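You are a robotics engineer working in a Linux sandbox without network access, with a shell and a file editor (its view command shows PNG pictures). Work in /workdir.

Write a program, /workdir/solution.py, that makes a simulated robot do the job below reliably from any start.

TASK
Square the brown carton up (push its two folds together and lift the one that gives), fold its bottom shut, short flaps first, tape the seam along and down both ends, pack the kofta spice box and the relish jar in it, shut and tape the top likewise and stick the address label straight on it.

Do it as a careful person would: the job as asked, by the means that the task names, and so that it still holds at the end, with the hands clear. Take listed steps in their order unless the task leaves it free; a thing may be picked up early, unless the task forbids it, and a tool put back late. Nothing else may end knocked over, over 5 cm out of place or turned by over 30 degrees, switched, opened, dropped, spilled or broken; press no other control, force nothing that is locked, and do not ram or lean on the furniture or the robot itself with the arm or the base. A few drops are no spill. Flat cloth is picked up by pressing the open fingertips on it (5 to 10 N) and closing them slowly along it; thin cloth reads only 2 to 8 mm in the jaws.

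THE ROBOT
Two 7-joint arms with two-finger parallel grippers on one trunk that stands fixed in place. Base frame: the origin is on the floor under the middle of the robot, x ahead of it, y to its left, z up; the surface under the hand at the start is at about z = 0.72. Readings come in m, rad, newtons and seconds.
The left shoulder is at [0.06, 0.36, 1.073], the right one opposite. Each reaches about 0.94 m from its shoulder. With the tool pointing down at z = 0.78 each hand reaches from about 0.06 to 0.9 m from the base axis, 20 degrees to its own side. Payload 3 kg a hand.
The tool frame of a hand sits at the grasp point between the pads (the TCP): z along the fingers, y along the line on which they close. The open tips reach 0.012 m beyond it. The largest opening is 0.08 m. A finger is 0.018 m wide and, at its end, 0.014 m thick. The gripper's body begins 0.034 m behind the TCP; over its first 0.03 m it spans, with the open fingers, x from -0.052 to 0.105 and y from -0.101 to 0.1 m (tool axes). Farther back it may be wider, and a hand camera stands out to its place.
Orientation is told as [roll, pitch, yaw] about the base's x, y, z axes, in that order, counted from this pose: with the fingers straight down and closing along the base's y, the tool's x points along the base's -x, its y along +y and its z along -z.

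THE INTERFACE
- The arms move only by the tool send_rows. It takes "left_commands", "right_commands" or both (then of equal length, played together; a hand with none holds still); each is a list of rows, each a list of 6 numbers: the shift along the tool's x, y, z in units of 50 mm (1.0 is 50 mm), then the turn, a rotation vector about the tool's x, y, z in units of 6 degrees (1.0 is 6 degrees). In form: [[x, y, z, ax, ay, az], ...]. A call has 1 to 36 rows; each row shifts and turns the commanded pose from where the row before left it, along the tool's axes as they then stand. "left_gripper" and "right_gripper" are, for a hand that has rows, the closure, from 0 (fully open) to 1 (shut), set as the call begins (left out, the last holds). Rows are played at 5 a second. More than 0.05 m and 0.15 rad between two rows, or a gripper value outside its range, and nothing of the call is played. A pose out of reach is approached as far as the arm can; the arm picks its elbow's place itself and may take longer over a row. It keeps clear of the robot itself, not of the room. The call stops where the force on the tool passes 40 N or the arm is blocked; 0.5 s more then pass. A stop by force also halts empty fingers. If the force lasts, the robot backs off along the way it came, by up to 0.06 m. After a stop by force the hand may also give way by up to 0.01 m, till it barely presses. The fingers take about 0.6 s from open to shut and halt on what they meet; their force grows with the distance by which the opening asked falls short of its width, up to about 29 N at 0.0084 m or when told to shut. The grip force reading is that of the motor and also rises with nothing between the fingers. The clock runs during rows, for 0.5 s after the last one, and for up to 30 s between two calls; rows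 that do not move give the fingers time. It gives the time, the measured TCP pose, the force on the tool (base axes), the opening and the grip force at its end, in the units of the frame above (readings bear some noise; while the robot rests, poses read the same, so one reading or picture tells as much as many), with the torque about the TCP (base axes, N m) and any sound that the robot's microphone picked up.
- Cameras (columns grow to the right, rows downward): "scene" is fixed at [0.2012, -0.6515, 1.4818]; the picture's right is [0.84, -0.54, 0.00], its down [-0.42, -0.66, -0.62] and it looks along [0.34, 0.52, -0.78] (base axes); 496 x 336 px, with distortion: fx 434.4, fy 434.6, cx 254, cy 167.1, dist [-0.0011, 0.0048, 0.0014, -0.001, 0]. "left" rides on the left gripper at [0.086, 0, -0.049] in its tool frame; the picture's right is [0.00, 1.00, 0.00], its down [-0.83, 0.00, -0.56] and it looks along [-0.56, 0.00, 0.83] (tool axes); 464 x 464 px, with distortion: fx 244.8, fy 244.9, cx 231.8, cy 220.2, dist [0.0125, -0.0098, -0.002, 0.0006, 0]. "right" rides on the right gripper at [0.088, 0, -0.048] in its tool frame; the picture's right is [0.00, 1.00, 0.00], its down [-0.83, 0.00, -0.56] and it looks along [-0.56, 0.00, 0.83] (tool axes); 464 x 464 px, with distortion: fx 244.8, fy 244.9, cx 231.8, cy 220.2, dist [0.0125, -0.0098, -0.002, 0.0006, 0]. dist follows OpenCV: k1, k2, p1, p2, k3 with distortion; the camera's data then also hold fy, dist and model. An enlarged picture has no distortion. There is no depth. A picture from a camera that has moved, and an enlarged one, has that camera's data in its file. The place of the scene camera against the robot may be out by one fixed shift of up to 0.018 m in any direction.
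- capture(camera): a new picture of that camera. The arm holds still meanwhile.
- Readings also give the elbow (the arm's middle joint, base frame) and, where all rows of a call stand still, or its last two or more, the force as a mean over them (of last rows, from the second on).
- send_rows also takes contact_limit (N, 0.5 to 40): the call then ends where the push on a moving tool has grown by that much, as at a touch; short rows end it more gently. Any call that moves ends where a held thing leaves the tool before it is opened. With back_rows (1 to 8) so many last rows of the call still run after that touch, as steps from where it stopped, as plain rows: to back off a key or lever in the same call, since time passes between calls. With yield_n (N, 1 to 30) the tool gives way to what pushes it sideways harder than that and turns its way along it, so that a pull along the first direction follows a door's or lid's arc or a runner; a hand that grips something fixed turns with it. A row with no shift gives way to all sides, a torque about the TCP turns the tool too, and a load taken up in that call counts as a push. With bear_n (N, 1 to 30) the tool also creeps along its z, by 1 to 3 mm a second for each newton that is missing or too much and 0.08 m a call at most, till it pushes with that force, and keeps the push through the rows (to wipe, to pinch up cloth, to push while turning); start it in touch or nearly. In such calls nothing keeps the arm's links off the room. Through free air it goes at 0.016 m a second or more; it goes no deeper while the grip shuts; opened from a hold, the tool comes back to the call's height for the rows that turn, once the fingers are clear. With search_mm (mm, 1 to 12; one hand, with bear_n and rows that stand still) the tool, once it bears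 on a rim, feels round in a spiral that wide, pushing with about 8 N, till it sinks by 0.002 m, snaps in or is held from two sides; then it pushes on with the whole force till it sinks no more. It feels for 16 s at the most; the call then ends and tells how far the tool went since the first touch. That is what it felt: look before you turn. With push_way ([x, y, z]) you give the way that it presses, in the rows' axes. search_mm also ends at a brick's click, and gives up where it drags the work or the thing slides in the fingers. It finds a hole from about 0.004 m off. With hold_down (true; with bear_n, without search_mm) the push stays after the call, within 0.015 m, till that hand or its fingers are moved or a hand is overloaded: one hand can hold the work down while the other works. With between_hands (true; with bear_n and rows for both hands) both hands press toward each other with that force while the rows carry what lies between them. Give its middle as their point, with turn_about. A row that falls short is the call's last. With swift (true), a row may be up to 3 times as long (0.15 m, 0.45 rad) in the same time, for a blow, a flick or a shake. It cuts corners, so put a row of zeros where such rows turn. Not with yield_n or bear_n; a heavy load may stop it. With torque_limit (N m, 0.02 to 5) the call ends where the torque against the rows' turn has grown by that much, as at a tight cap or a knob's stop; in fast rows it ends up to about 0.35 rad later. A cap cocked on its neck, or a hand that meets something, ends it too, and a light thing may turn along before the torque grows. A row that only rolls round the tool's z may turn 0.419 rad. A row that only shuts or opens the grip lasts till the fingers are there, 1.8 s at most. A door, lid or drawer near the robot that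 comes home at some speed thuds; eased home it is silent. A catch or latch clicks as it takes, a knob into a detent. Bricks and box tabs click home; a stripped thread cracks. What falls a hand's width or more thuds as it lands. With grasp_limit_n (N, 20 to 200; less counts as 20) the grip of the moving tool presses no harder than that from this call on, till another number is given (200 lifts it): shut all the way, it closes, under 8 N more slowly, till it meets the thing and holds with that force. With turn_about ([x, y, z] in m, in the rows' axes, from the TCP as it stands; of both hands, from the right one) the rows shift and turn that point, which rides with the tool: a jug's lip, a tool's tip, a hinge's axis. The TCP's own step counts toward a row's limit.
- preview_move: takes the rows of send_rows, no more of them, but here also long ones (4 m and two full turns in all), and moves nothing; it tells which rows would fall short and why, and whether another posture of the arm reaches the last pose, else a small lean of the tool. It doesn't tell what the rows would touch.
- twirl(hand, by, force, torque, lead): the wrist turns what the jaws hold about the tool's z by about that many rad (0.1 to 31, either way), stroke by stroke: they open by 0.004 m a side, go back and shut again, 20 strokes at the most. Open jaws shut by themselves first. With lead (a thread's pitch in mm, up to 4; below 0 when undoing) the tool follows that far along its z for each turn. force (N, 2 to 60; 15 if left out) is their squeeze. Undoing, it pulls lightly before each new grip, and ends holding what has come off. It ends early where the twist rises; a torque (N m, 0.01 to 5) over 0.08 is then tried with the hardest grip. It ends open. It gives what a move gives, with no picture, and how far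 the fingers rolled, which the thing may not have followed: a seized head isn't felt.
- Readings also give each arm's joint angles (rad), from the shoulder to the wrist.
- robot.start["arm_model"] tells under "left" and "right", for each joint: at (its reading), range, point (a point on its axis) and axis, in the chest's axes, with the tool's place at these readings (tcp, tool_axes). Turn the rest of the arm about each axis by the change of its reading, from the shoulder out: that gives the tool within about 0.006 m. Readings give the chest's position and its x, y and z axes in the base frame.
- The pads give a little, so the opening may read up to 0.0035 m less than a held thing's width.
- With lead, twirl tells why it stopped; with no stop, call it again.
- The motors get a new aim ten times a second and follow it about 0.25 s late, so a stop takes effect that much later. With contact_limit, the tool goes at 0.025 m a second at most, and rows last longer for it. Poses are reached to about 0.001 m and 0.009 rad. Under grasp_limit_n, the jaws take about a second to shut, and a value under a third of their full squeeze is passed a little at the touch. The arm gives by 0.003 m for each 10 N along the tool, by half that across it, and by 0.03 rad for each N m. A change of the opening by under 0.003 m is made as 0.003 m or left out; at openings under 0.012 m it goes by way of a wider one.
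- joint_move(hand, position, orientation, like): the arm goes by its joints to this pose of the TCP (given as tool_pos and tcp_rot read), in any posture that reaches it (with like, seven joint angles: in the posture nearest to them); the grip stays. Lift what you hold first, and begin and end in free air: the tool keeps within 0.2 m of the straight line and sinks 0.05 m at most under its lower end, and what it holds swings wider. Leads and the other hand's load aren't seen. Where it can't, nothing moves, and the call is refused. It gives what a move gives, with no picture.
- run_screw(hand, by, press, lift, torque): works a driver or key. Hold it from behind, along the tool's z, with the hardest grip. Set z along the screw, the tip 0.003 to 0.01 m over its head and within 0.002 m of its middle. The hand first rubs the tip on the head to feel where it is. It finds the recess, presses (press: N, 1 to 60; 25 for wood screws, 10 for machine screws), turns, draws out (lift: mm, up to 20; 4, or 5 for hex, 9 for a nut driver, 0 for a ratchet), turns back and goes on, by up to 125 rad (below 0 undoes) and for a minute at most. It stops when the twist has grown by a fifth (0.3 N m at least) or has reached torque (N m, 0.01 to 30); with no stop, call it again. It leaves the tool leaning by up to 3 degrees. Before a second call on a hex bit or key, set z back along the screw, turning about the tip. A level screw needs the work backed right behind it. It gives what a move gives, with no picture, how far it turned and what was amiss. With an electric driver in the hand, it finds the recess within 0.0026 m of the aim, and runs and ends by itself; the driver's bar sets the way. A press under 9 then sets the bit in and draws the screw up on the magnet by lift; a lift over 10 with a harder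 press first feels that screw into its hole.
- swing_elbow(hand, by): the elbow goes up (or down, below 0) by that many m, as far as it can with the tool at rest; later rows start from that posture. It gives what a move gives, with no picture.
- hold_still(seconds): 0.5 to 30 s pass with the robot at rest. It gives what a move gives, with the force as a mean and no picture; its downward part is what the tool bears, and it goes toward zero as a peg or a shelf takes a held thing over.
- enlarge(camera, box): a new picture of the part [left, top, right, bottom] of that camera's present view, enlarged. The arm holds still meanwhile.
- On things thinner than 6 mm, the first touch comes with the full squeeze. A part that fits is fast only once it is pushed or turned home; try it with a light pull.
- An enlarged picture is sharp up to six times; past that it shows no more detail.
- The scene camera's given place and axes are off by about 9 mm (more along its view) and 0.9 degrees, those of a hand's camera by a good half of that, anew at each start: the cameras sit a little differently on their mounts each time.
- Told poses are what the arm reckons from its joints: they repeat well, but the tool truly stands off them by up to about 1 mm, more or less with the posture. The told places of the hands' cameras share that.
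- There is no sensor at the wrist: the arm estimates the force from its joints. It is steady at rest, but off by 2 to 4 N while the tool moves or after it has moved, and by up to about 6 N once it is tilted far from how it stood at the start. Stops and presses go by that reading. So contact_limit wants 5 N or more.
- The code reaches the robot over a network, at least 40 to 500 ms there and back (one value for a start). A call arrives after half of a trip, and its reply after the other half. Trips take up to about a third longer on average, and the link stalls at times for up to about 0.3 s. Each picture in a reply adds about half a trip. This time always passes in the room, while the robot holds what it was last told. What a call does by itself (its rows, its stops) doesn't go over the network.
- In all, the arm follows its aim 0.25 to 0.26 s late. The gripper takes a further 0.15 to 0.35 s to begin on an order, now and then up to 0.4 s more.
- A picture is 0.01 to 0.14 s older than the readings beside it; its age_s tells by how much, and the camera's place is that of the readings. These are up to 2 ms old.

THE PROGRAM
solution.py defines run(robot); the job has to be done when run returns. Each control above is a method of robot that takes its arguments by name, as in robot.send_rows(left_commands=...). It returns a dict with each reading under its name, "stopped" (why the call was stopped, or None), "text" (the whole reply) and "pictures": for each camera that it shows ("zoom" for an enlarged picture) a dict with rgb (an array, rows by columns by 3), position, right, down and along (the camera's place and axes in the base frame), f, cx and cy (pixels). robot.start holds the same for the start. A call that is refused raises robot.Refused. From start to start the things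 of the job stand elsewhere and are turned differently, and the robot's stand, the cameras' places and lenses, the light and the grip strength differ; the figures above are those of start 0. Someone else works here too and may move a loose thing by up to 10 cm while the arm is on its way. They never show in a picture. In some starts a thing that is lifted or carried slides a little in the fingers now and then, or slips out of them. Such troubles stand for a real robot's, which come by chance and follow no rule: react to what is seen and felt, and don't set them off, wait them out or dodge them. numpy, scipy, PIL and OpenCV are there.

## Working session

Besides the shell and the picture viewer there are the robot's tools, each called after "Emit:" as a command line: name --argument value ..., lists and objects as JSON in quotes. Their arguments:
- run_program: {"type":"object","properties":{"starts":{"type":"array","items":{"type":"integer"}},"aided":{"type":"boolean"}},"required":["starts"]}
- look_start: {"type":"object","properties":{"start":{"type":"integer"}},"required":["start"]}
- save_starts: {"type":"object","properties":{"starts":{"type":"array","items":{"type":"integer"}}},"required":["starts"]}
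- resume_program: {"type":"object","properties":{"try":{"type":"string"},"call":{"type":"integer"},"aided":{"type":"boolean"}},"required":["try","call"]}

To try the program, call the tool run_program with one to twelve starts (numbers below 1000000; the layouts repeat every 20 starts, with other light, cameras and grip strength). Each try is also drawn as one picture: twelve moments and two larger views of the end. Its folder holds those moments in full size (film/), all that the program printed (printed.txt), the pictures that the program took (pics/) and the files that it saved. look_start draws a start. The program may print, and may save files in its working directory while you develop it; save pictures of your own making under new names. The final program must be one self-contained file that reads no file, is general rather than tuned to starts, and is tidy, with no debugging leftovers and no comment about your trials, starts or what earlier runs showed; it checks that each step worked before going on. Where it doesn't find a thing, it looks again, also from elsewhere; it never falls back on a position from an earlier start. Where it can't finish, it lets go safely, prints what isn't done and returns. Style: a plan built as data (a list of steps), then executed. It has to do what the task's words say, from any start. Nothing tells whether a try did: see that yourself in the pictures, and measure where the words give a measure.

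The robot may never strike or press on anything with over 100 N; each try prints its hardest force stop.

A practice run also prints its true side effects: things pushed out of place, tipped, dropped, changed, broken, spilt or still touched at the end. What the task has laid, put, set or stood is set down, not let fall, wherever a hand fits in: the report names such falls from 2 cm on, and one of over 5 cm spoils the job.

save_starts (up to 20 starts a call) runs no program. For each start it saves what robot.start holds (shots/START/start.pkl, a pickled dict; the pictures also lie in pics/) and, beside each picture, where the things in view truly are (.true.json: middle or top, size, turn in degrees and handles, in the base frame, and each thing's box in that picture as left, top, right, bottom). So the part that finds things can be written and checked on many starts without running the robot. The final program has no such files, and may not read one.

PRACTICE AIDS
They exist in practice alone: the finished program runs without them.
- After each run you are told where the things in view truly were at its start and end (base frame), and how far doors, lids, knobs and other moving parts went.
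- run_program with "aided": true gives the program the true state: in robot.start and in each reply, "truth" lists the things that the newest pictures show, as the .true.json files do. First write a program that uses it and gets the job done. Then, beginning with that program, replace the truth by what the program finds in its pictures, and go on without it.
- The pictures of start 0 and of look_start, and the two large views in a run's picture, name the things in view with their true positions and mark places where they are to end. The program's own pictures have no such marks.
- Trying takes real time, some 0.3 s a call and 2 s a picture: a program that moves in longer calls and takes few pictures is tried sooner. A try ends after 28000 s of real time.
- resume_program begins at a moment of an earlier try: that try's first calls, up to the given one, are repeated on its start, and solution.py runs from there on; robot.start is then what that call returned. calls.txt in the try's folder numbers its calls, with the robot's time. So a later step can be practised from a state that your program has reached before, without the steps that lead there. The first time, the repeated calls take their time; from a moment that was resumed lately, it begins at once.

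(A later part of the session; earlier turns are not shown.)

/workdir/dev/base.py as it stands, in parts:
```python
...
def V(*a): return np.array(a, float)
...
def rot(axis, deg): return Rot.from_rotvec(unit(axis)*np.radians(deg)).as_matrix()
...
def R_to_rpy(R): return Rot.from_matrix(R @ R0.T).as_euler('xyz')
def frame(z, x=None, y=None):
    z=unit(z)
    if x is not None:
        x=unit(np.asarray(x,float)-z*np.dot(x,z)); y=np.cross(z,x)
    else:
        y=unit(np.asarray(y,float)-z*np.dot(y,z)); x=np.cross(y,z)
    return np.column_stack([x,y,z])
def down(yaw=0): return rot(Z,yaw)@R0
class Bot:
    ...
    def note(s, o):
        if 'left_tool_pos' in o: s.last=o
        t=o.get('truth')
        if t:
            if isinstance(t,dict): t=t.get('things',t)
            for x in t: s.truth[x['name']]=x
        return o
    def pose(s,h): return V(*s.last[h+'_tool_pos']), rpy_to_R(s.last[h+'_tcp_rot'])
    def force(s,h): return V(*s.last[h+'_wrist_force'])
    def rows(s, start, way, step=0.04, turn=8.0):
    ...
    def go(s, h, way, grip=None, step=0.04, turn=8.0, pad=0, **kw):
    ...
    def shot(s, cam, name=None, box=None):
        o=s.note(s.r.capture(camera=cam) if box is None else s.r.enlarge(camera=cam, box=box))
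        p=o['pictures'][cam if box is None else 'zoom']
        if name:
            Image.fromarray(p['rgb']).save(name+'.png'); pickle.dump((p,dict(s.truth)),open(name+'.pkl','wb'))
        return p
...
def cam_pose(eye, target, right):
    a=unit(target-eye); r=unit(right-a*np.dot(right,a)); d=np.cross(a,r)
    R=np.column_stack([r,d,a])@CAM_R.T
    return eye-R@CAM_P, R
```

```bash
cd /workdir/runs/003_start17; ls . pics film; cut -c1-400 printed.txt | head -70; cat calls.txt | cut -c1-300
```

```text
.:
calls.txt
film
film.png
gun0.pkl
gun0.png
gun0z.pkl
gun0z.png
leaf.pkl
leaf.png
leaf0.pkl
leaf0.png
leaf1.pkl
leaf1.png
leaf2.pkl
leaf2.png
leaf3.pkl
leaf3.png
leaf4.pkl
leaf4.png
pics
printed.txt
solution.py

film:
00_0s.png
01_0s.png
02_0s.png
03_5s.png
04_5s.png
05_5s.png
06_5s.png
07_5s.png
08_5s.png
09_6s.png
10_6s.png
11_6s.png

pics:
000_left.json
000_left.png
000_right.json
000_right.png
000_scene.json
000_scene.png
002_right.json
002_right.png
003_zoom.json
003_zoom.png
004_zoom.json
004_zoom.png
005_zoom.json
005_zoom.png
006_zoom.json
006_zoom.png
007_zoom.json
007_zoom.png
010_right.json
010_right.png
011_zoom.json
011_zoom.png
dict_keys(['stopped', 'text', 'time', 'left_tool_pos', 'left_tcp_rot', 'left_wrist_force', 'left_torque', 'left_width', 'left_finger_force', 'left_joint angles', 'left_elbow', 'right_tool_pos', 'right_tcp_rot', 'right_wrist_force', 'right_torque', 'right_width', 'right_finger_force', 'right_joint angles', 'right_elbow', 'chest position', 'chest axes', 'truth', 'pictures', 'arm_model'])
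<class 'list'>
['Refused', '__class__', '__delattr__', '__dict__', '__dir__', '__doc__', '__eq__', '__firstlineno__', '__format__', '__ge__', '__getattr__', '__getattribute__', '__getstate__', '__gt__', '__hash__', '__init__', '__init_subclass__', '__le__', '__lt__', '__module__', '__ne__', '__new__', '__reduce__', '__reduce_ex__', '__repr__', '__setattr__', '__sizeof__', '__static_attributes__', '__str__', '__s
time: 1.4
left_tool_pos: [0.5448, 0.2341, 1.0694]
left_tcp_rot: [0.0, 0.0, -0.002]
left_wrist_force: [-0.3, 0.5, 0.9]
left_torque: [-0.08, -0.08, 0.18]
left_width: 0.08
left_finger_force: 0.1
left_joint angles: [0.134, -0.136, 0.117, 2.229, 0.017, 1.047, 0.239]
left_elbow: [0.097, 0.3451, 1.397]
right_tool_pos: [0.569, -0.1836, 1.0406]
right_tcp_rot: [0.0, -0.384, 0.0]
right_wrist_force: [-0.9, -1.0, -0.6]
right_torque: [0.15, -0.19, -0.06]
right_width: 0.08
right_finger_force: 0.2
right_joint angles: [0.089, -0.131, 0.257, 2.423, -0.204, 0.49, 0.513]
right_elbow: [0.0961, -0.3358, 1.3969]
right joints allow a turn about the tool's z of: [1.571, -4.189]
chest position: [-0.0001, -0.0001, 1.0727]
chest axes: [[1.0, 0.0, 0.0001], [0.0, 1.0, 0.0002], [-0.0001, -0.0002, 1.0]]
dict_keys(['stopped', 'text', 'time', 'left_tool_pos', 'left_tcp_rot', 'left_wrist_force', 'left_torque', 'left_width', 'left_finger_force', 'left_joint angles', 'left_elbow', 'right_tool_pos', 'right_tcp_rot', 'right_wrist_force', 'right_torque', 'right_width', 'right_finger_force', 'right_joint angles', 'right_elbow', "right joints allow a turn about the tool's z of", 'chest position', 'chest ax
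(464, 464, 3) {'position': array([ 0.4709, -0.1826,  1.0526]), 'right': array([-0.0005,  1.    ,  0.002 ]), 'down': array([ 0.554 , -0.0015,  0.8326]), 'along': array([ 0.8326,  0.0015, -0.554 ]), 'f': 333.9, 'cx': 234.8, 'cy': 217.2, 'age_s': 0.027}
(464, 464, 3) {'position': array([ 0.4708, -0.1826,  1.0526]), 'right': array([-0.0008,  1.    ,  0.0022]), 'down': array([ 0.5538, -0.0015,  0.8327]), 'along': array([ 0.8327,  0.0018, -0.5538]), 'f': 632.4, 'cx': 442.7, 'cy': 411.3, 'age_s': 0.046}
(464, 464, 3) {'position': array([ 0.4708, -0.1827,  1.0526]), 'right': array([-0.0008,  1.    ,  0.0022]), 'down': array([ 0.5538, -0.0014,  0.8327]), 'along': array([ 0.8327,  0.0019, -0.5538]), 'f': 634.0, 'cx': 30.4, 'cy': 411.9, 'age_s': 0.019}
(464, 464, 3) {'position': array([ 0.4708, -0.1827,  1.0526]), 'right': array([-0.0009,  1.    ,  0.0021]), 'down': array([ 0.5538, -0.0013,  0.8327]), 'along': array([ 0.8327,  0.0019, -0.5538]), 'f': 629.7, 'cx': 442.6, 'cy': 51.8, 'age_s': 0.039}
(464, 464, 3) {'position': array([ 0.4708, -0.1827,  1.0526]), 'right': array([-0.0008,  1.    ,  0.0021]), 'down': array([ 0.5539, -0.0013,  0.8326]), 'along': array([ 0.8326,  0.0019, -0.5539]), 'f': 630.6, 'cx': 31.1, 'cy': 51.9, 'age_s': 0.021}
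time: 5.3
left_tool_pos: [0.5451, 0.2343, 1.0691]
left_tcp_rot: [0.0, 0.0, -0.002]
left_wrist_force: [0.2, -0.1, -0.3]
left_torque: [-0.02, -0.13, 0.09]
left_width: 0.08
left_finger_force: 0.0
left_joint angles: [0.133, -0.136, 0.117, 2.231, 0.017, 1.047, 0.237]
left_elbow: [0.097, 0.3451, 1.397]
right_tool_pos: [0.5209, -0.5006, 0.9431]
right_tcp_rot: [-0.002, 0.525, -0.002]
right_wrist_force: [1.2, -1.3, -1.1]
right_torque: [0.0, 0.17, 0.21]
right_width: 0.08
right_finger_force: 0.1
right_joint angles: [-0.148, 0.265, -0.103, 2.028, -0.103, 1.361, -0.206]
right_elbow: [0.2191, -0.393, 1.3569]
right joints allow a turn about the tool's z of: [2.269, -3.491]
chest position: [0.0001, -0.0001, 1.0727]
chest axes: [[1.0, -0.0001, -0.0001], [0.0001, 1.0, 0.0002], [0.0001, -0.0002, 1.0]]
{'brown carton': {'name': 'brown carton', 'centre': [0.514, -0.128, 0.722], 'size': [0.22, 0.101, 0.004], 'yaw': -87.0, 'tilt': 0, 'foot_top_z': [0.72, 0.723]}, 'kofta spice box': {'name': 'kofta spice box', 'centre': [0.6, 0.199, 0.74], 'size': [0.085, 0.045, 0.04], 'yaw': -64.0, 'tilt': 0, 'foot_top_z': [0.72, 0.76]}, 'brown carton inside': {'name': 'brown carton inside', 'top': [0.469, -0.13, 0
1 1.4 s send_rows
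2 1.4 s capture
3 1.7 s enlarge
4 1.9 s enlarge
5 2.1 s enlarge
6 2.4 s enlarge
7 2.6 s enlarge
8 5.3 s send_rows
9 5.4 s capture
10 5.6 s enlarge
```

```bash
cd /workdir; cat > dev/mont.py <<'EOF'
import sys
from PIL import Image
out=sys.argv[1]; cols=int(sys.argv[2]); sc=float(sys.argv[3]); fs=sys.argv[4:]
ims=[Image.open(f).convert('RGB') for f in fs]
ims=[i.resize((int(i.width*sc),int(i.height*sc)),Image.LANCZOS) for i in ims]
w=max(i.width for i in ims); h=max(i.height for i in ims)
W=Image.new('RGB',(w*min(cols,len(ims)),h*((len(ims)+cols-1)//cols)))
for k,i in enumerate(ims): W.paste(i,((k%cols)*w,(k//cols)*h))
W.save(out)
EOF
cd runs/003_start17; python3 ../../dev/mont.py /tmp/a.png 3 1 leaf0.png leaf1.png leaf2.png gun0z.png leaf3.png leaf4.png; python3 -c "
from PIL import Image
im=Image.open('/tmp/a.png'); 
import numpy as np
print(im.size, Image.open('film.png').size, Image.open('film/05_5s.png').size)"
```

```text
(1392, 928) (1280, 1000) (640, 400)
```

View /tmp/a.png

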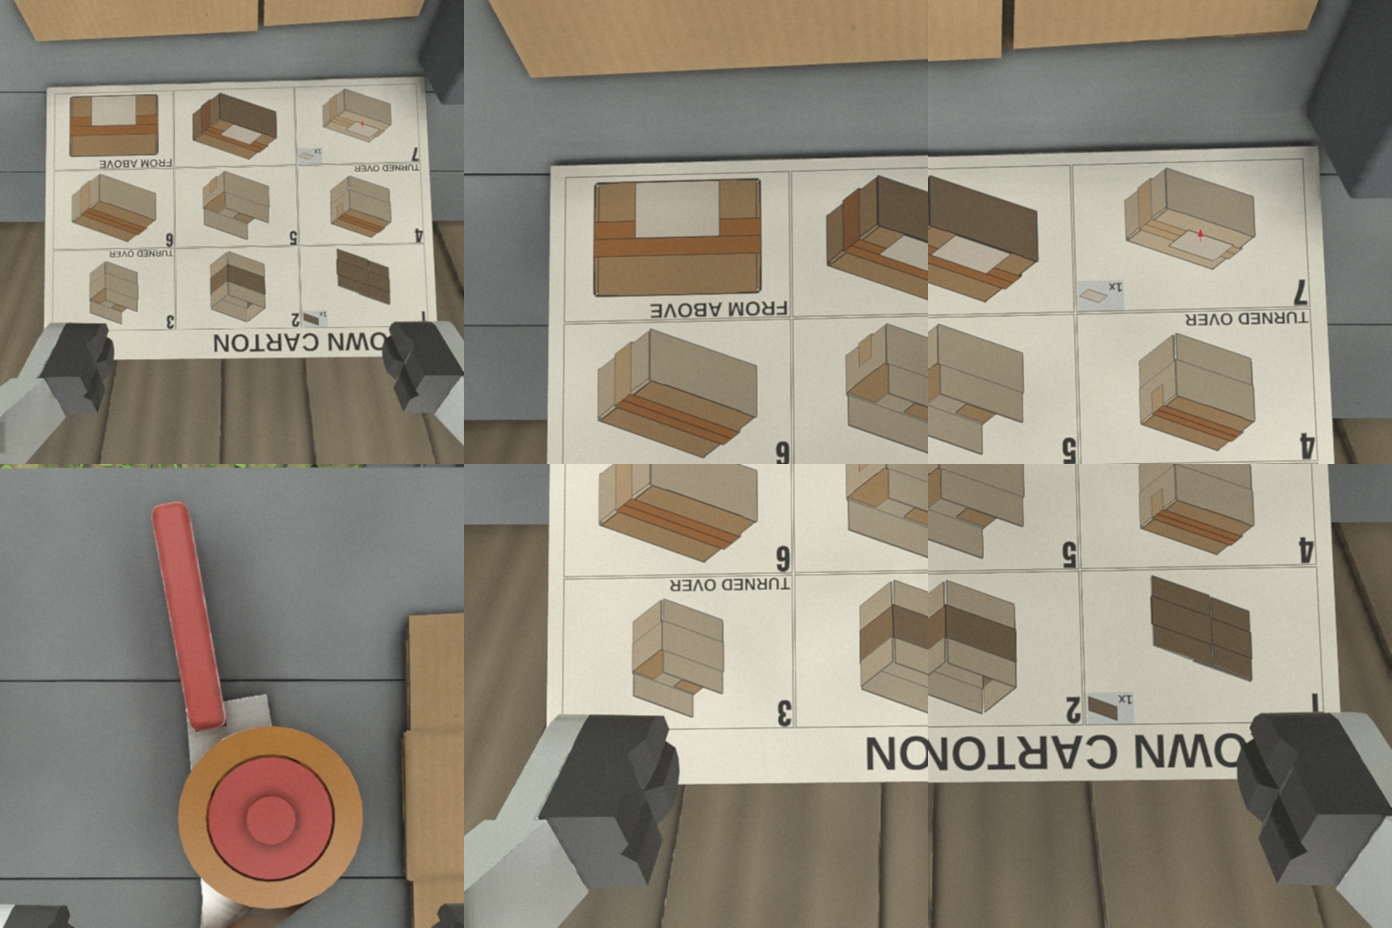

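View /workdir/runs/003_start17/film.png

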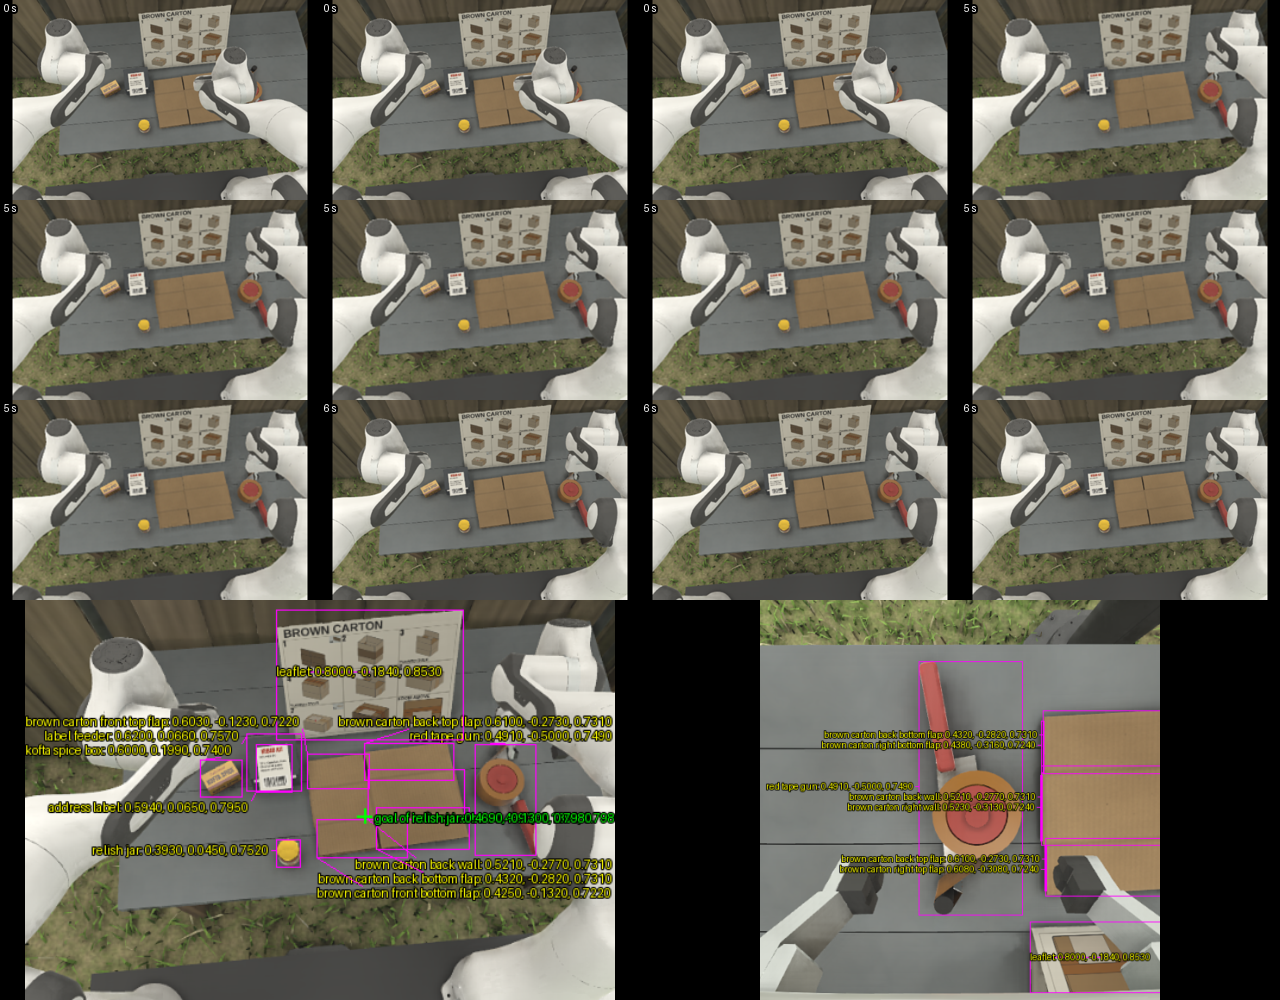

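```bash
cd /workdir/dev; cat >> base.py <<'EOF'
def project(p, P):
    P=np.atleast_2d(P)-p['position']; z=P@p['along']
    return np.column_stack([p['cx']+p['f']*(P@p['right'])/z, p['cy']+p.get('fy',p['f'])*(P@p['down'])/z])
def zoom_at(b, cam, P, half, name):
    p=b.shot(cam); u,v=project(p,P)[0]; d=np.dot(P-p['position'],p['along']); r=half*p['f']/d
    H,W=p['rgb'].shape[:2]; r=min(r,H/2-1); u=np.clip(u,r,W-r); v=np.clip(v,r,H-r)
    return b.shot(cam,name,[int(u-r),int(v-r),int(u+r),int(v+r)])
EOF
cat > e2.py <<'EOF'
def run(robot):
    b=Bot(robot)
    T=b.truth
    g=V(*T['red tape gun']['centre']); Rg=rot(Z,T['red tape gun']['yaw'])
    nose=g+Rg@V(0.11,-0.02,0)
    b.go('right',cam_pose(nose+V(0,0,0.25),nose+V(-0.05,0,0),Rg@Y))
    zoom_at(b,'right',nose,0.07,'g0')
    b.go('right',cam_pose(g+V(0,0,0.33),g+V(0.06,0,0),Rg@Y))
    zoom_at(b,'right',g,0.17,'g1')
    for i,(e,r) in enumerate([(V(-0.02,0.2,0.14),X),(V(-0.02,-0.2,0.14),-X),(V(-0.15,0.15,0.16),X+Y)]):
        b.go('right',(V(0.5,-0.45,1.0),None))
        p,R=cam_pose(nose+Rg@e,nose,r)
        try:
            b.note(robot.joint_move(hand='right',position=list(p),orientation=list(R_to_rpy(R))))
            zoom_at(b,'right',nose,0.08,f'g{i+2}')
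        except robot.Refused as ex: print(ex)
    b.go('right',(V(0.5,-0.45,1.0),None))
    l=V(*T['address label']['centre'])
    b.go('left',cam_pose(l+V(-0.02,0,0.25),l,Y)); zoom_at(b,'left',l,0.09,'l0')
    b.go('left',cam_pose(l+V(-0.25,0,0.08),l,Y)); zoom_at(b,'left',l,0.09,'l1')
    b.go('left',cam_pose(l+V(-0.15,0.2,0.1),l,Y+X)); zoom_at(b,'left',l,0.09,'l2')
    b.go('left',(V(0.5,0.3,1.0),down()))
EOF
cat base.py e2.py > ../solution.py
```

```text
(no output)
```

Emit:
run_program --starts '[4]' --aided true

```text
start 4: the program ran to its end; ended at 34 s after 29 calls; force stops 0; side effects: none; picture: runs/004_start4/film.png
truly, at the start (base frame, m): brown carton middle [0.493, -0.256, 0.722], turned -70.0 degrees; kofta spice box middle [0.499, 0.092, 0.74], turned 28.0 degrees; brown carton inside top [0.451, -0.271, 0.798], turned -70.0 degrees; relish jar middle [0.503, -0.029, 0.752], turned -13.0 degrees; address label middle [0.654, 0.001, 0.795], turned -65.0 degrees; label feeder middle [0.678, 0.012, 0.757], turned -65.0 degrees; brown carton left bottom flap middle [0.401, -0.251, 0.728], turned to 0.0 degrees (shut 90.0, open 0.0); brown carton front bottom flap middle [0.41, -0.286, 0.722], turned to 0.0 degrees (shut 90.0, open 0.0); brown carton back bottom flap middle [0.46, -0.427, 0.731], turned to 0.0 degrees (shut 90.0, open 0.0); brown carton left wall middle [0.481, -0.223, 0.728], turned to 2.0 degrees (shut 90.0, open 0.0); brown carton back wall middle [0.543, -0.397, 0.731], turned to 178.0 degrees (shut 90.0, open 0.0); brown carton right bottom flap middle [0.475, -0.459, 0.724], turned to -0.0 degrees (shut 90.0, open 0.0); brown carton left top flap middle [0.562, -0.194, 0.728], turned to 0.0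 degrees (shut 90.0, open 0.0); brown carton front top flap middle [0.577, -0.226, 0.722], turned to 0.0 degrees (shut 90.0, open 0.0); brown carton back top flap middle [0.627, -0.367, 0.731], turned to 0.0 degrees (shut 90.0, open 0.0); red tape gun middle [0.518, -0.606, 0.749], turned 13.0 degrees
truly, at the end (base frame, m): brown carton middle [0.493, -0.256, 0.722], turned -70.0 degrees; kofta spice box middle [0.499, 0.092, 0.74], turned 28.0 degrees; brown carton inside top [0.451, -0.271, 0.798], turned -70.0 degrees; relish jar middle [0.503, -0.029, 0.752], turned -13.0 degrees; address label middle [0.654, 0.001, 0.795], turned -65.0 degrees; label feeder middle [0.678, 0.012, 0.757], turned -65.0 degrees; brown carton back bottom flap middle [0.46, -0.427, 0.731], turned to 0.0 degrees (shut 90.0, open 0.0); brown carton right bottom flap middle [0.475, -0.459, 0.724], turned to -0.0 degrees (shut 90.0, open 0.0); brown carton back wall middle [0.543, -0.397, 0.731], turned to 178.0 degrees (shut 90.0, open 0.0); red tape gun middle [0.518, -0.606, 0.749], turned 13.0 degrees; brown carton back top flap middle [0.627, -0.367, 0.731], turned to 0.0 degrees (shut 90.0, open 0.0); brown carton front bottom flap middle [0.41, -0.286, 0.722], turned to 0.0 degrees (shut 90.0, open 0.0); brown carton left bottom flap middle [0.401, -0.251, 0.728], turned to 0.0 degrees (shut 90.0, open 0.0); brown carton left wall middle [0.481, -0.223, 0.728], turned to 2.0 degrees (shut 90.0, open 0.0); brown carton front top flap middle [0.577, -0.226, 0.722], turned to 0.0 degrees (shut 90.0, open 0.0); leaflet middle [0.807, -0.348, 0.853], turned -93.0 degrees
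truly, parts that move: brown carton left bottom flap turns from 90 (shut) to 0 (open) degrees: 0 at the start, 0 to 0 on the way, 0 at the end; brown carton front bottom flap turns from 90 (shut) to 0 (open) degrees: 0 at the start, 0 to 0 on the way, 0 at the end; brown carton back bottom flap turns from 90 (shut) to 0 (open) degrees: 0 at the start, 0 to 0 on the way, 0 at the end; brown carton left wall turns from 90 (shut) to 0 (open) degrees: 2 at the start, 2 to 2 on the way, 2 at the end; brown carton back wall turns from 90 (shut) to 0 (open) degrees: 178 at the start, 178 to 178 on the way, 178 at the end; brown carton right bottom flap turns from 90 (shut) to 0 (open) degrees: -0 at the start, -0 to -0 on the way, -0 at the end; brown carton left top flap turns from 90 (shut) to 0 (open) degrees: 0 at the start, 0 to 0 on the way, 0 at the end; brown carton front top flap turns from 90 (shut) to 0 (open) degrees: 0 at the start, 0 to 0 on the way, 0 at the end
```

```bash
cd /workdir/runs/004_start4; cat printed.txt; python3 ../../dev/mont.py /tmp/a.png 3 1 g?.png l?.png
```

```text
(no output)
```

View /tmp/a.png

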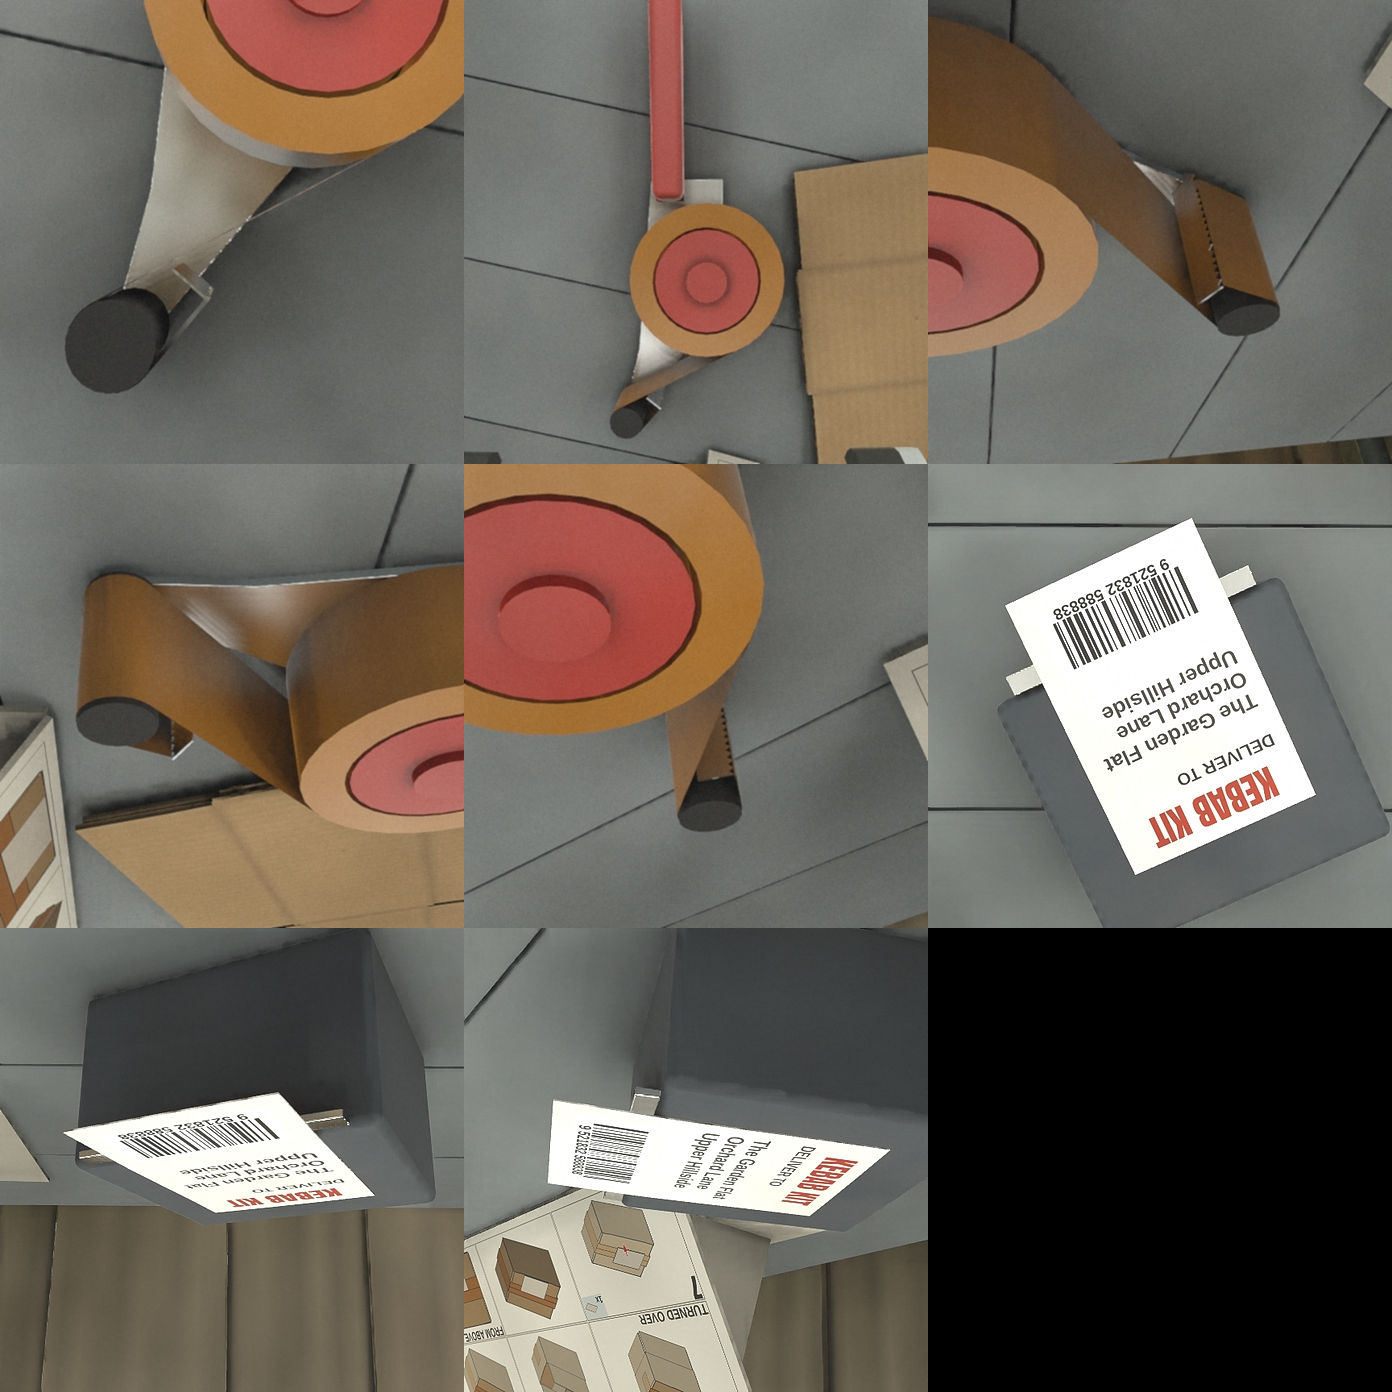

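```bash
cd /workdir/dev; cat >> base.py <<'EOF'
def go2(b, L, Rr, gl=None, gr=None, step=0.04, turn=8.0, pad=0, **kw):
    """L and Rr: equally long lists of waypoints, played together."""
    if isinstance(L,tuple): L=[L]; Rr=[Rr]
    cur={'left':b.pose('left'),'right':b.pose('right')}; rows={'left':[],'right':[]}
    for wl,wr in zip(L,Rr):
        w={'left':wl,'right':wr}
        for h in w:
            if w[h] is None: w[h]=cur[h]
            if w[h][1] is None: w[h]=(w[h][0],cur[h][1])
        n=max(len(b.rows(cur[h],[w[h]],step,turn)) for h in w)
        for h in w:
            p,R=cur[h]; q,Q=w[h]; rv=Rot.from_matrix(R.T@Q).as_rotvec()
            way=[(p+(q-p)*k/n,R@Rot.from_rotvec(rv*k/n).as_matrix()) for k in range(1,n+1)]
            rows[h]+=b.rows(cur[h],way,1,90); cur[h]=w[h]
    for h in rows: rows[h]+=[[0.0]*6]*pad
    while rows['left']:
        a={h+'_commands':rows[h][:36] for h in rows}; rows={h:rows[h][36:] for h in rows}
        if gl is not None: a['left_gripper']=gl
        if gr is not None: a['right_gripper']=gr
        o=b.note(b.r.send_rows(**a,**kw))
        if o['stopped']: print('  stopped2',o['stopped']); break
    return o
def st(b,tag=''):
    T=b.truth; c=T.get('brown carton',{})
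    f=lambda n: T.get('brown carton '+n,{}).get('now')
    print(f"{tag} t={b.last['time']} L{b.pose('left')[0]} F{b.force('left')} w{b.last['left_width']} R{b.pose('right')[0]} F{b.force('right')} w{b.last['right_width']}\n     c={c.get('centre')} yaw {c.get('yaw')} tilt {c.get('tilt')} walls l,r {f('left wall')},{f('right wall')} bot l,r,f,b",[f(s+' bottom flap') for s in('left','right','front','back')],'top',[f(s+' top flap') for s in('left','right','front','back')])
EOF
cat > e3.py <<'EOF'
def run(robot):
    b=Bot(robot)
    T=b.truth
    c=V(*T['brown carton']['centre']); c[2]=0.72; a=rot(Z,T['brown carton']['yaw'])@X; n=np.cross(Z,a)
    tl=np.radians(15)
    RL=frame(-Z*np.cos(tl)+a*np.sin(tl),x=-a); RR=frame(-Z,x=a)
    pl=c-a*0.128; pr=c+a*0.283
    go2(b,(pl+Z*0.1,RL),(pr+Z*0.1,RR),gl=0.3,gr=0.3); st(b,'above')
    b.shot('left','s0l'); b.shot('right','s0r')
    go2(b,(pl+Z*0.03,RL),(pr+Z*0.03,RR)); st(b,'near')
    b.go('left',(pl+Z*0.0,RL),contact_limit=6,step=0.003); st(b,'touchL')
    b.go('right',(pr+Z*0.0,RR),contact_limit=6,step=0.003); st(b,'touchR')
    pl=b.pose('left')[0]+Z*0.0025; pr=b.pose('right')[0]+Z*0.0025
    go2(b,(pl,RL),(pr,RR)); st(b,'lifted')
    b.go('right',(pr-a*0.04,RR),contact_limit=8,step=0.002); st(b,'pushed')
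    b.shot('scene','s1'); st(b)
    p0=b.pose('right')[0]
    for i,th in enumerate([6,12,20,30,45,60,75,90]):
        t=np.radians(th)
        q=p0-a*0.15*(np.cos(np.radians(2))-np.cos(t))+Z*0.15*(np.sin(t)-np.sin(np.radians(2)))
        b.go('right',(q,RR),step=0.005)
        if i%2: b.shot('scene',f's2_{i}')
        st(b,f'arc {th}')
    go2(b,(b.pose('left')[0]-a*0.02+Z*0.0,RL),(b.pose('right')[0]+a*0.1,RR),step=0.01); st(b,'released')
    b.shot('scene','s3'); st(b)
    b.note(robot.hold_still(seconds=10)); b.shot('scene'); st(b)
    print(b.truth)
EOF
cat base.py e3.py > ../solution.py
```

```text
(no output)
```

Emit:
run_program --starts '[10]' --aided true

```text
start 10: the program ran to its end; ended at 52 s after 25 calls; force stops 0; side effects: relish jar is still touched; picture: runs/005_start10/film.png
truly, at the start (base frame, m): brown carton middle [0.6, -0.225, 0.722], turned -90.0 degrees; kofta spice box middle [0.516, 0.037, 0.74], turned -58.0 degrees; brown carton inside top [0.555, -0.225, 0.798], turned -90.0 degrees; relish jar middle [0.597, 0.071, 0.752], turned 86.0 degrees; address label middle [0.695, 0.03, 0.795], turned -90.0 degrees; label feeder middle [0.721, 0.03, 0.757], turned -90.0 degrees; brown carton front bottom flap middle [0.511, -0.225, 0.722], turned to 0.0 degrees (shut 90.0, open 0.0); brown carton left bottom flap middle [0.515, -0.19, 0.728], turned to 0.0 degrees (shut 90.0, open 0.0); brown carton back bottom flap middle [0.511, -0.375, 0.731], turned to 0.0 degrees (shut 90.0, open 0.0); brown carton right bottom flap middle [0.515, -0.41, 0.724], turned to -0.0 degrees (shut 90.0, open 0.0); brown carton left wall middle [0.6, -0.19, 0.728], turned to 2.0 degrees (shut 90.0, open 0.0); brown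 carton back wall middle [0.6, -0.375, 0.731], turned to 178.0 degrees (shut 90.0, open 0.0); brown carton right wall middle [0.6, -0.41, 0.724], turned to 2.0 degrees (shut 90.0, open 0.0); brown carton left top flap middle [0.685, -0.19, 0.728], turned to 0.0 degrees (shut 90.0, open 0.0); brown carton front top flap middle [0.689, -0.225, 0.722], turned to 0.0 degrees (shut 90.0, open 0.0); brown carton back top flap middle [0.689, -0.375, 0.731], turned to 0.0 degrees (shut 90.0, open 0.0)
truly, at the end (base frame, m): brown carton middle [0.6, -0.215, 0.722], turned -90.0 degrees; kofta spice box middle [0.516, 0.037, 0.74], turned -58.0 degrees; brown carton inside top [0.555, -0.214, 0.798], turned -90.0 degrees; relish jar middle [0.597, 0.072, 0.752], turned 86.0 degrees; address label middle [0.695, 0.03, 0.795], turned -90.0 degrees; brown carton left wall middle [0.6, -0.18, 0.728], turned to 2.0 degrees (shut 90.0, open 0.0); brown carton left bottom flap middle [0.515, -0.179, 0.728], turned to 0.0 degrees (shut 90.0, open 0.0); brown carton left top flap middle [0.685, -0.18, 0.728], turned to 0.0 degrees (shut 90.0, open 0.0); brown carton right wall middle [0.599, -0.4, 0.724], turned to 2.0 degrees (shut 90.0, open 0.0); brown carton back wall middle [0.599, -0.365, 0.731], turned to 178.0 degrees (shut 90.0, open 0.0); brown carton front bottom flap middle [0.511, -0.214, 0.722], turned to 0.0 degrees (shut 90.0, open 0.0); brown carton front top flap middle [0.689, -0.215, 0.722], turned to 0.0 degrees (shut 90.0, open 0.0); label feeder middle [0.721, 0.03, 0.757], turned -90.0 degrees; brown carton right top flap middle [0.684, -0.4, 0.724], turned to -0.0 degrees (shut 90.0, open 0.0); brown carton right bottom flap middle [0.514, -0.399, 0.724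], turned to -0.0 degrees (shut 90.0, open 0.0); brown carton back top flap middle [0.688, -0.365, 0.731], turned to 0.0 degrees (shut 90.0, open 0.0)
truly, parts that move: brown carton front bottom flap turns from 90 (shut) to 0 (open) degrees: 0 at the start, 0 to 0 on the way, 0 at the end; brown carton left bottom flap turns from 90 (shut) to 0 (open) degrees: 0 at the start, 0 to 0 on the way, 0 at the end; brown carton back bottom flap turns from 90 (shut) to 0 (open) degrees: 0 at the start, 0 to 0 on the way, 0 at the end; brown carton right bottom flap turns from 90 (shut) to 0 (open) degrees: -0 at the start, -0 to -0 on the way, -0 at the end; brown carton left wall turns from 90 (shut) to 0 (open) degrees: 2 at the start, 2 to 2 on the way, 2 at the end; brown carton back wall turns from 90 (shut) to 0 (open) degrees: 178 at the start, 178 to 178 on the way, 178 at the end; brown carton right wall turns from 90 (shut) to 0 (open) degrees: 2 at the start, 2 to 2 on the way, 2 at the end; brown carton left top flap turns from 90 (shut) to 0 (open) degrees: 0 at the start, 0 to 0 on the way, 0 at the end
03, 0.729]], 'moves': 'turns', 'axis': [0.0, -1.0, 0.03], 'pivot': [0.553, -0.179, 0.728], 'now': 0.0, 'shut_open': [90.0, 0.0]}, 'brown carton back bottom flap': {'name': 'brown carton back bottom flap', 'centre': [0.511, -0.364, 0.731], 'handles': [[0.481, -0.4, 0.731]], 'moves': 'turns', 'axis': [0.0, -1.0, 0.0], 'pivot': [0.549, -0.364, 0.731], 'now': 0.0, 'shut_open': [90.0, 0.0]}, 'brown carton right bottom flap': {'name': 'brown carton right bottom flap', 'centre': [0.514, -0.399, 0.724], 'handles': [[0.485, -0.375, 0.724]], 'moves': 'turns', 'axis': [0.0, 1.0, -0.03], 'pivot': [0.553, -0.399, 0.724], 'now': -0.0, 'shut_open': [90.0, 0.0]}, 'brown carton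 left wall': {'name': 'brown carton left wall', 'centre': [0.6, -0.18, 0.728], 'moves': 'turns', 'axis': [-1.0, 0.0, 0.0], 'pivot': [0.6, -0.255, 0.729], 'now': 2.0, 'shut_open': [90.0, 0.0]}, 'brown carton back wall': {'name': 'brown carton back wall', 'centre': [0.599, -0.365, 0.731], 'moves': 'turns', 'axis': [-1.0, 0.0, 0.0], 'pivot': [0.599, -0.475, 0.729], 'now': 178.0, 'shut_open': [90.0, 0.0]}, 'brown carton right wall': {'name': 'brown carton right wall', 'centre': [0.599, -0.4, 0.724], 'moves': 'turns', 'axis': [-1.0, 0.0, 0.0], 'pivot': [0.6, -0.325, 0.723], 'now': 2.0, 'shut_open': [90.0, 0.0]}, 'brown carton left top flap': {'name': 'brown carton left top flap', 'centre': [0.685, -0.18, 0.728], 'handles': [[0.715, -0.18, 0.728]], 'moves': 'turns', 'axis': [0.0, 1.0, -0.03], 'pivot': [0.647, -0.18, 0.728], 'now': 0.0, 'shut_open': [90.0, 0.0]}, 'brown carton front top flap': {'name': 'brown carton front top flap', 'centre': [0.689, -0.215, 0.722], 'handles': [[0.719, -0.215, 0.722]], 'moves': 'turns', 'axis': [0.0, -1.0, 0.0], 'pivot': [0.651, -0.215, 0.722], 'now': 0.0, 'shut_open': [90.0, 0.0]}, 'brown carton back top flap': {'name': 'brown carton back top flap', 'centre': [0.688, -0.365, 0.731], 'handles': [[0.718, -0.365, 0.731]], 'moves': 'turns', 'axis': [0.0, 1.0, 0.0], 'pivot': [0.65, -0.365, 0.731], 'now': 0.0, 'shut_open': [90.0, 0.0]}, 'red tape gun': {'name': 'red tape gun', 'centre': [0.564, -0.656, 0.749], 'size': [0.307, 0.125, 0.058], 'yaw': 10.0, 'tilt': 0, 'foot_top_z': [0.72, 0.778], 'handles': [[0.475, -0.69, 0.749]]}, 'brown carton right top flap': {'name': 'brown carton right top flap', 'centre': [0.684, -0.4, 0.724], 'handles': [[0.714, -0.4, 0.724]], 'moves': 'turns', 'axis': [0.0, -1.0, 0.03], 'pivot': [0.646, -0.4, 0.724], 'now': -0.0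, 'shut_open': [90.0, 0.0]}}
```

```bash
cd /workdir/runs; cd $(ls -d * | tail -1); pwd; cut -c1-260 printed.txt; python3 ../../dev/mont.py /tmp/a.png 3 0.9 s[0-9]*.png
```

```text
/workdir/runs/005_start10
above t=3.2 L[ 0.5993 -0.0971  0.8204] F[ 0.7  1.1 -1. ] w0.0561 R[ 0.6003 -0.5084  0.8196] F[0.7 0.8 0.8] w0.0561
     c=[0.6, -0.225, 0.722] yaw -90.0 tilt 0 walls l,r 2.0,2.0 bot l,r,f,b [0.0, -0.0, 0.0, 0.0] top [0.0, None, 0.0, 0.0]
near t=6.0 L[ 0.6004 -0.0971  0.7497] F[ 0.8  1.  -0.1] w0.0561 R[ 0.5995 -0.5077  0.7507] F[0.9 0.4 0.6] w0.0561
     c=[0.6, -0.225, 0.722] yaw -90.0 tilt 0 walls l,r 2.0,2.0 bot l,r,f,b [0.0, -0.0, 0.0, 0.0] top [0.0, -0.0, 0.0, 0.0]
  stopped left stopped in row 7 (left hand): the force on the tool changed by as much as was asked; the commanded pose now lies on the row's line, as far along as the tool got
touchL t=8.4 L[ 0.6008 -0.0968  0.7346] F[-1.4  0.4  0.5] w0.0561 R[ 0.5994 -0.5078  0.7508] F[0.5 0.2 0.3] w0.0561
     c=[0.6, -0.225, 0.722] yaw -90.0 tilt 0 walls l,r 2.0,2.0 bot l,r,f,b [0.0, -0.0, 0.0, 0.0] top [0.0, -0.0, 0.0, 0.0]
  stopped right stopped in row 9 (right hand): the force on the tool changed by as much as was asked; the commanded pose now lies on the row's line, as far along as the tool got
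touchR t=11.2 L[ 0.6009 -0.0968  0.7347] F[-0.7  0.1  0.6] w0.0561 R[ 0.6001 -0.5081  0.7322] F[ 1.8 -0.3  1.4] w0.0561
     c=[0.6, -0.225, 0.722] yaw -90.0 tilt 0 walls l,r 2.0,2.0 bot l,r,f,b [0.0, -0.0, 0.0, 0.0] top [0.0, -0.0, 0.0, 0.0]
lifted t=12.4 L[ 0.6006 -0.0967  0.7367] F[ 1.8  0.9 -0.8] w0.0561 R[ 0.6   -0.508  0.734] F[1.5 0.4 1.1] w0.0561
     c=[0.6, -0.225, 0.722] yaw -90.0 tilt 0 walls l,r 2.0,2.0 bot l,r,f,b [0.0, -0.0, 0.0, 0.0] top [0.0, -0.0, 0.0, 0.0]
  stopped right stopped in row 14 (right hand): the force on the tool changed by as much as was asked; the commanded pose now lies on the row's line, as far along as the tool got
pushed t=16.1 L[ 0.601  -0.0962  0.7377] F[2.7 1.6 0. ] w0.0561 R[ 0.6    -0.4847  0.7348] F[-0.2  0.2  1. ] w0.0561
     c=[0.6, -0.214, 0.722] yaw -90.0 tilt 0 walls l,r 2.0,2.0 bot l,r,f,b [0.0, -0.0, 0.0, 0.0] top [0.0, -0.0, 0.0, 0.0]
 t=16.1 L[ 0.601  -0.0962  0.7377] F[2.7 1.6 0. ] w0.0561 R[ 0.6    -0.4847  0.7348] F[-0.2  0.2  1. ] w0.0561
     c=[0.6, -0.214, 0.722] yaw -90.0 tilt 0 walls l,r 2.0,2.0 bot l,r,f,b [0.0, -0.0, 0.0, 0.0] top [0.0, -0.0, 0.0, 0.0]
arc 6 t=18.3 L[ 0.6011 -0.0959  0.7376] F[2.8 1.7 0. ] w0.0561 R[ 0.5992 -0.4845  0.7451] F[1.  0.5 1.2] w0.0561
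     c=[0.6, -0.214, 0.722] yaw -90.0 tilt 0 walls l,r 2.0,2.0 bot l,r,f,b [0.0, -0.0, 0.0, 0.0] top [0.0, -0.0, 0.0, 0.0]
arc 12 t=20.0 L[ 0.6011 -0.0959  0.7376] F[2.9 1.6 0.4] w0.0561 R[ 0.6014 -0.4818  0.7605] F[0.1 0.3 0.2] w0.0561
     c=[0.6, -0.214, 0.722] yaw -90.0 tilt 0 walls l,r 2.0,2.0 bot l,r,f,b [0.0, -0.0, 0.0, 0.0] top [0.0, -0.0, 0.0, 0.0]
arc 20 t=22.6 L[ 0.6011 -0.0958  0.7376] F[3.1 1.8 0.2] w0.0561 R[ 0.5989 -0.4759  0.7811] F[2.8 0.5 1.4] w0.0561
     c=[0.6, -0.214, 0.722] yaw -90.0 tilt 0 walls l,r 2.0,2.0 bot l,r,f,b [0.0, -0.0, 0.0, 0.0] top [0.0, -0.0, 0.0, 0.0]
arc 30 t=24.7 L[ 0.6011 -0.0958  0.7376] F[ 3.5  1.5 -0.4] w0.0561 R[ 0.5999 -0.4644  0.8047] F[0.5 2.1 0.8] w0.0561
     c=[0.6, -0.215, 0.722] yaw -90.0 tilt 0 walls l,r 2.0,2.0 bot l,r,f,b [0.0, -0.0, 0.0, 0.0] top [0.0, -0.0, 0.0, 0.0]
arc 45 t=27.9 L[ 0.6011 -0.0958  0.7376] F[ 3.2  2.  -0.2] w0.0561 R[ 0.6006 -0.4411  0.8357] F[2.  0.7 0.7] w0.0561
     c=[0.6, -0.215, 0.722] yaw -90.0 tilt 0 walls l,r 2.0,2.0 bot l,r,f,b [0.0, -0.0, 0.0, 0.0] top [0.0, -0.0, 0.0, 0.0]
arc 60 t=30.5 L[ 0.6011 -0.0959  0.7376] F[ 3.1  1.9 -0.3] w0.0561 R[ 0.5995 -0.41    0.8592] F[ 0.7 -0.6 -0.4] w0.0561
     c=[0.6, -0.215, 0.722] yaw -90.0 tilt 0 walls l,r 2.0,2.0 bot l,r,f,b [0.0, -0.0, 0.0, 0.0] top [0.0, -0.0, 0.0, 0.0]
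arc 75 t=33.7 L[ 0.6011 -0.0959  0.7376] F[ 3.6  2.  -0.4] w0.0561 R[ 0.6012 -0.3736  0.8745] F[ 1.2  1.2 -0.1] w0.0561
     c=[0.6, -0.215, 0.722] yaw -90.0 tilt 0 walls l,r 2.0,2.0 bot l,r,f,b [0.0, -0.0, 0.0, 0.0] top [0.0, -0.0, 0.0, 0.0]
arc 90 t=36.3 L[ 0.6011 -0.0959  0.7375] F[ 3.1  1.7 -0.1] w0.0561 R[ 0.5994 -0.3349  0.8801] F[ 1.  -0.7  0.2] w0.0561
     c=[0.6, -0.215, 0.722] yaw -90.0 tilt 0 walls l,r 2.0,2.0 bot l,r,f,b [0.0, -0.0, 0.0, 0.0] top [0.0, -0.0, 0.0, 0.0]
released t=40.0 L[ 0.601  -0.0768  0.7372] F[ 0.6  0.6 -0.3] w0.0561 R[ 0.5996 -0.4353  0.879 ] F[0.5 1.1 1. ] w0.0561
     c=[0.6, -0.215, 0.722] yaw -90.0 tilt 0 walls l,r 2.0,2.0 bot l,r,f,b [0.0, -0.0, 0.0, 0.0] top [0.0, -0.0, 0.0, 0.0]
 t=40.0 L[ 0.601  -0.0768  0.7372] F[ 0.6  0.6 -0.3] w0.0561 R[ 0.5996 -0.4353  0.879 ] F[0.5 1.1 1. ] w0.0561
     c=[0.6, -0.215, 0.722] yaw -90.0 tilt 0 walls l,r 2.0,2.0 bot l,r,f,b [0.0, -0.0, 0.0, 0.0] top [0.0, -0.0, 0.0, 0.0]
 t=51.7 L[ 0.6009 -0.0768  0.737 ] F[ 0.5  0.7 -0.5] w0.0561 R[ 0.5996 -0.435   0.879 ] F[0.6 1.1 0.8] w0.0561
     c=[0.6, -0.215, 0.722] yaw -90.0 tilt 0 walls l,r 2.0,2.0 bot l,r,f,b [0.0, -0.0, 0.0, 0.0] top [0.0, -0.0, 0.0, 0.0]
{'brown carton': {'name': 'brown carton', 'centre': [0.6, -0.215, 0.722], 'size': [0.22, 0.101, 0.004], 'yaw': -90.0, 'tilt': 0, 'foot_top_z': [0.72, 0.723]}, 'kofta spice box': {'name': 'kofta spice box', 'centre': [0.516, 0.037, 0.74], 'size': [0.085, 0.045,
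```

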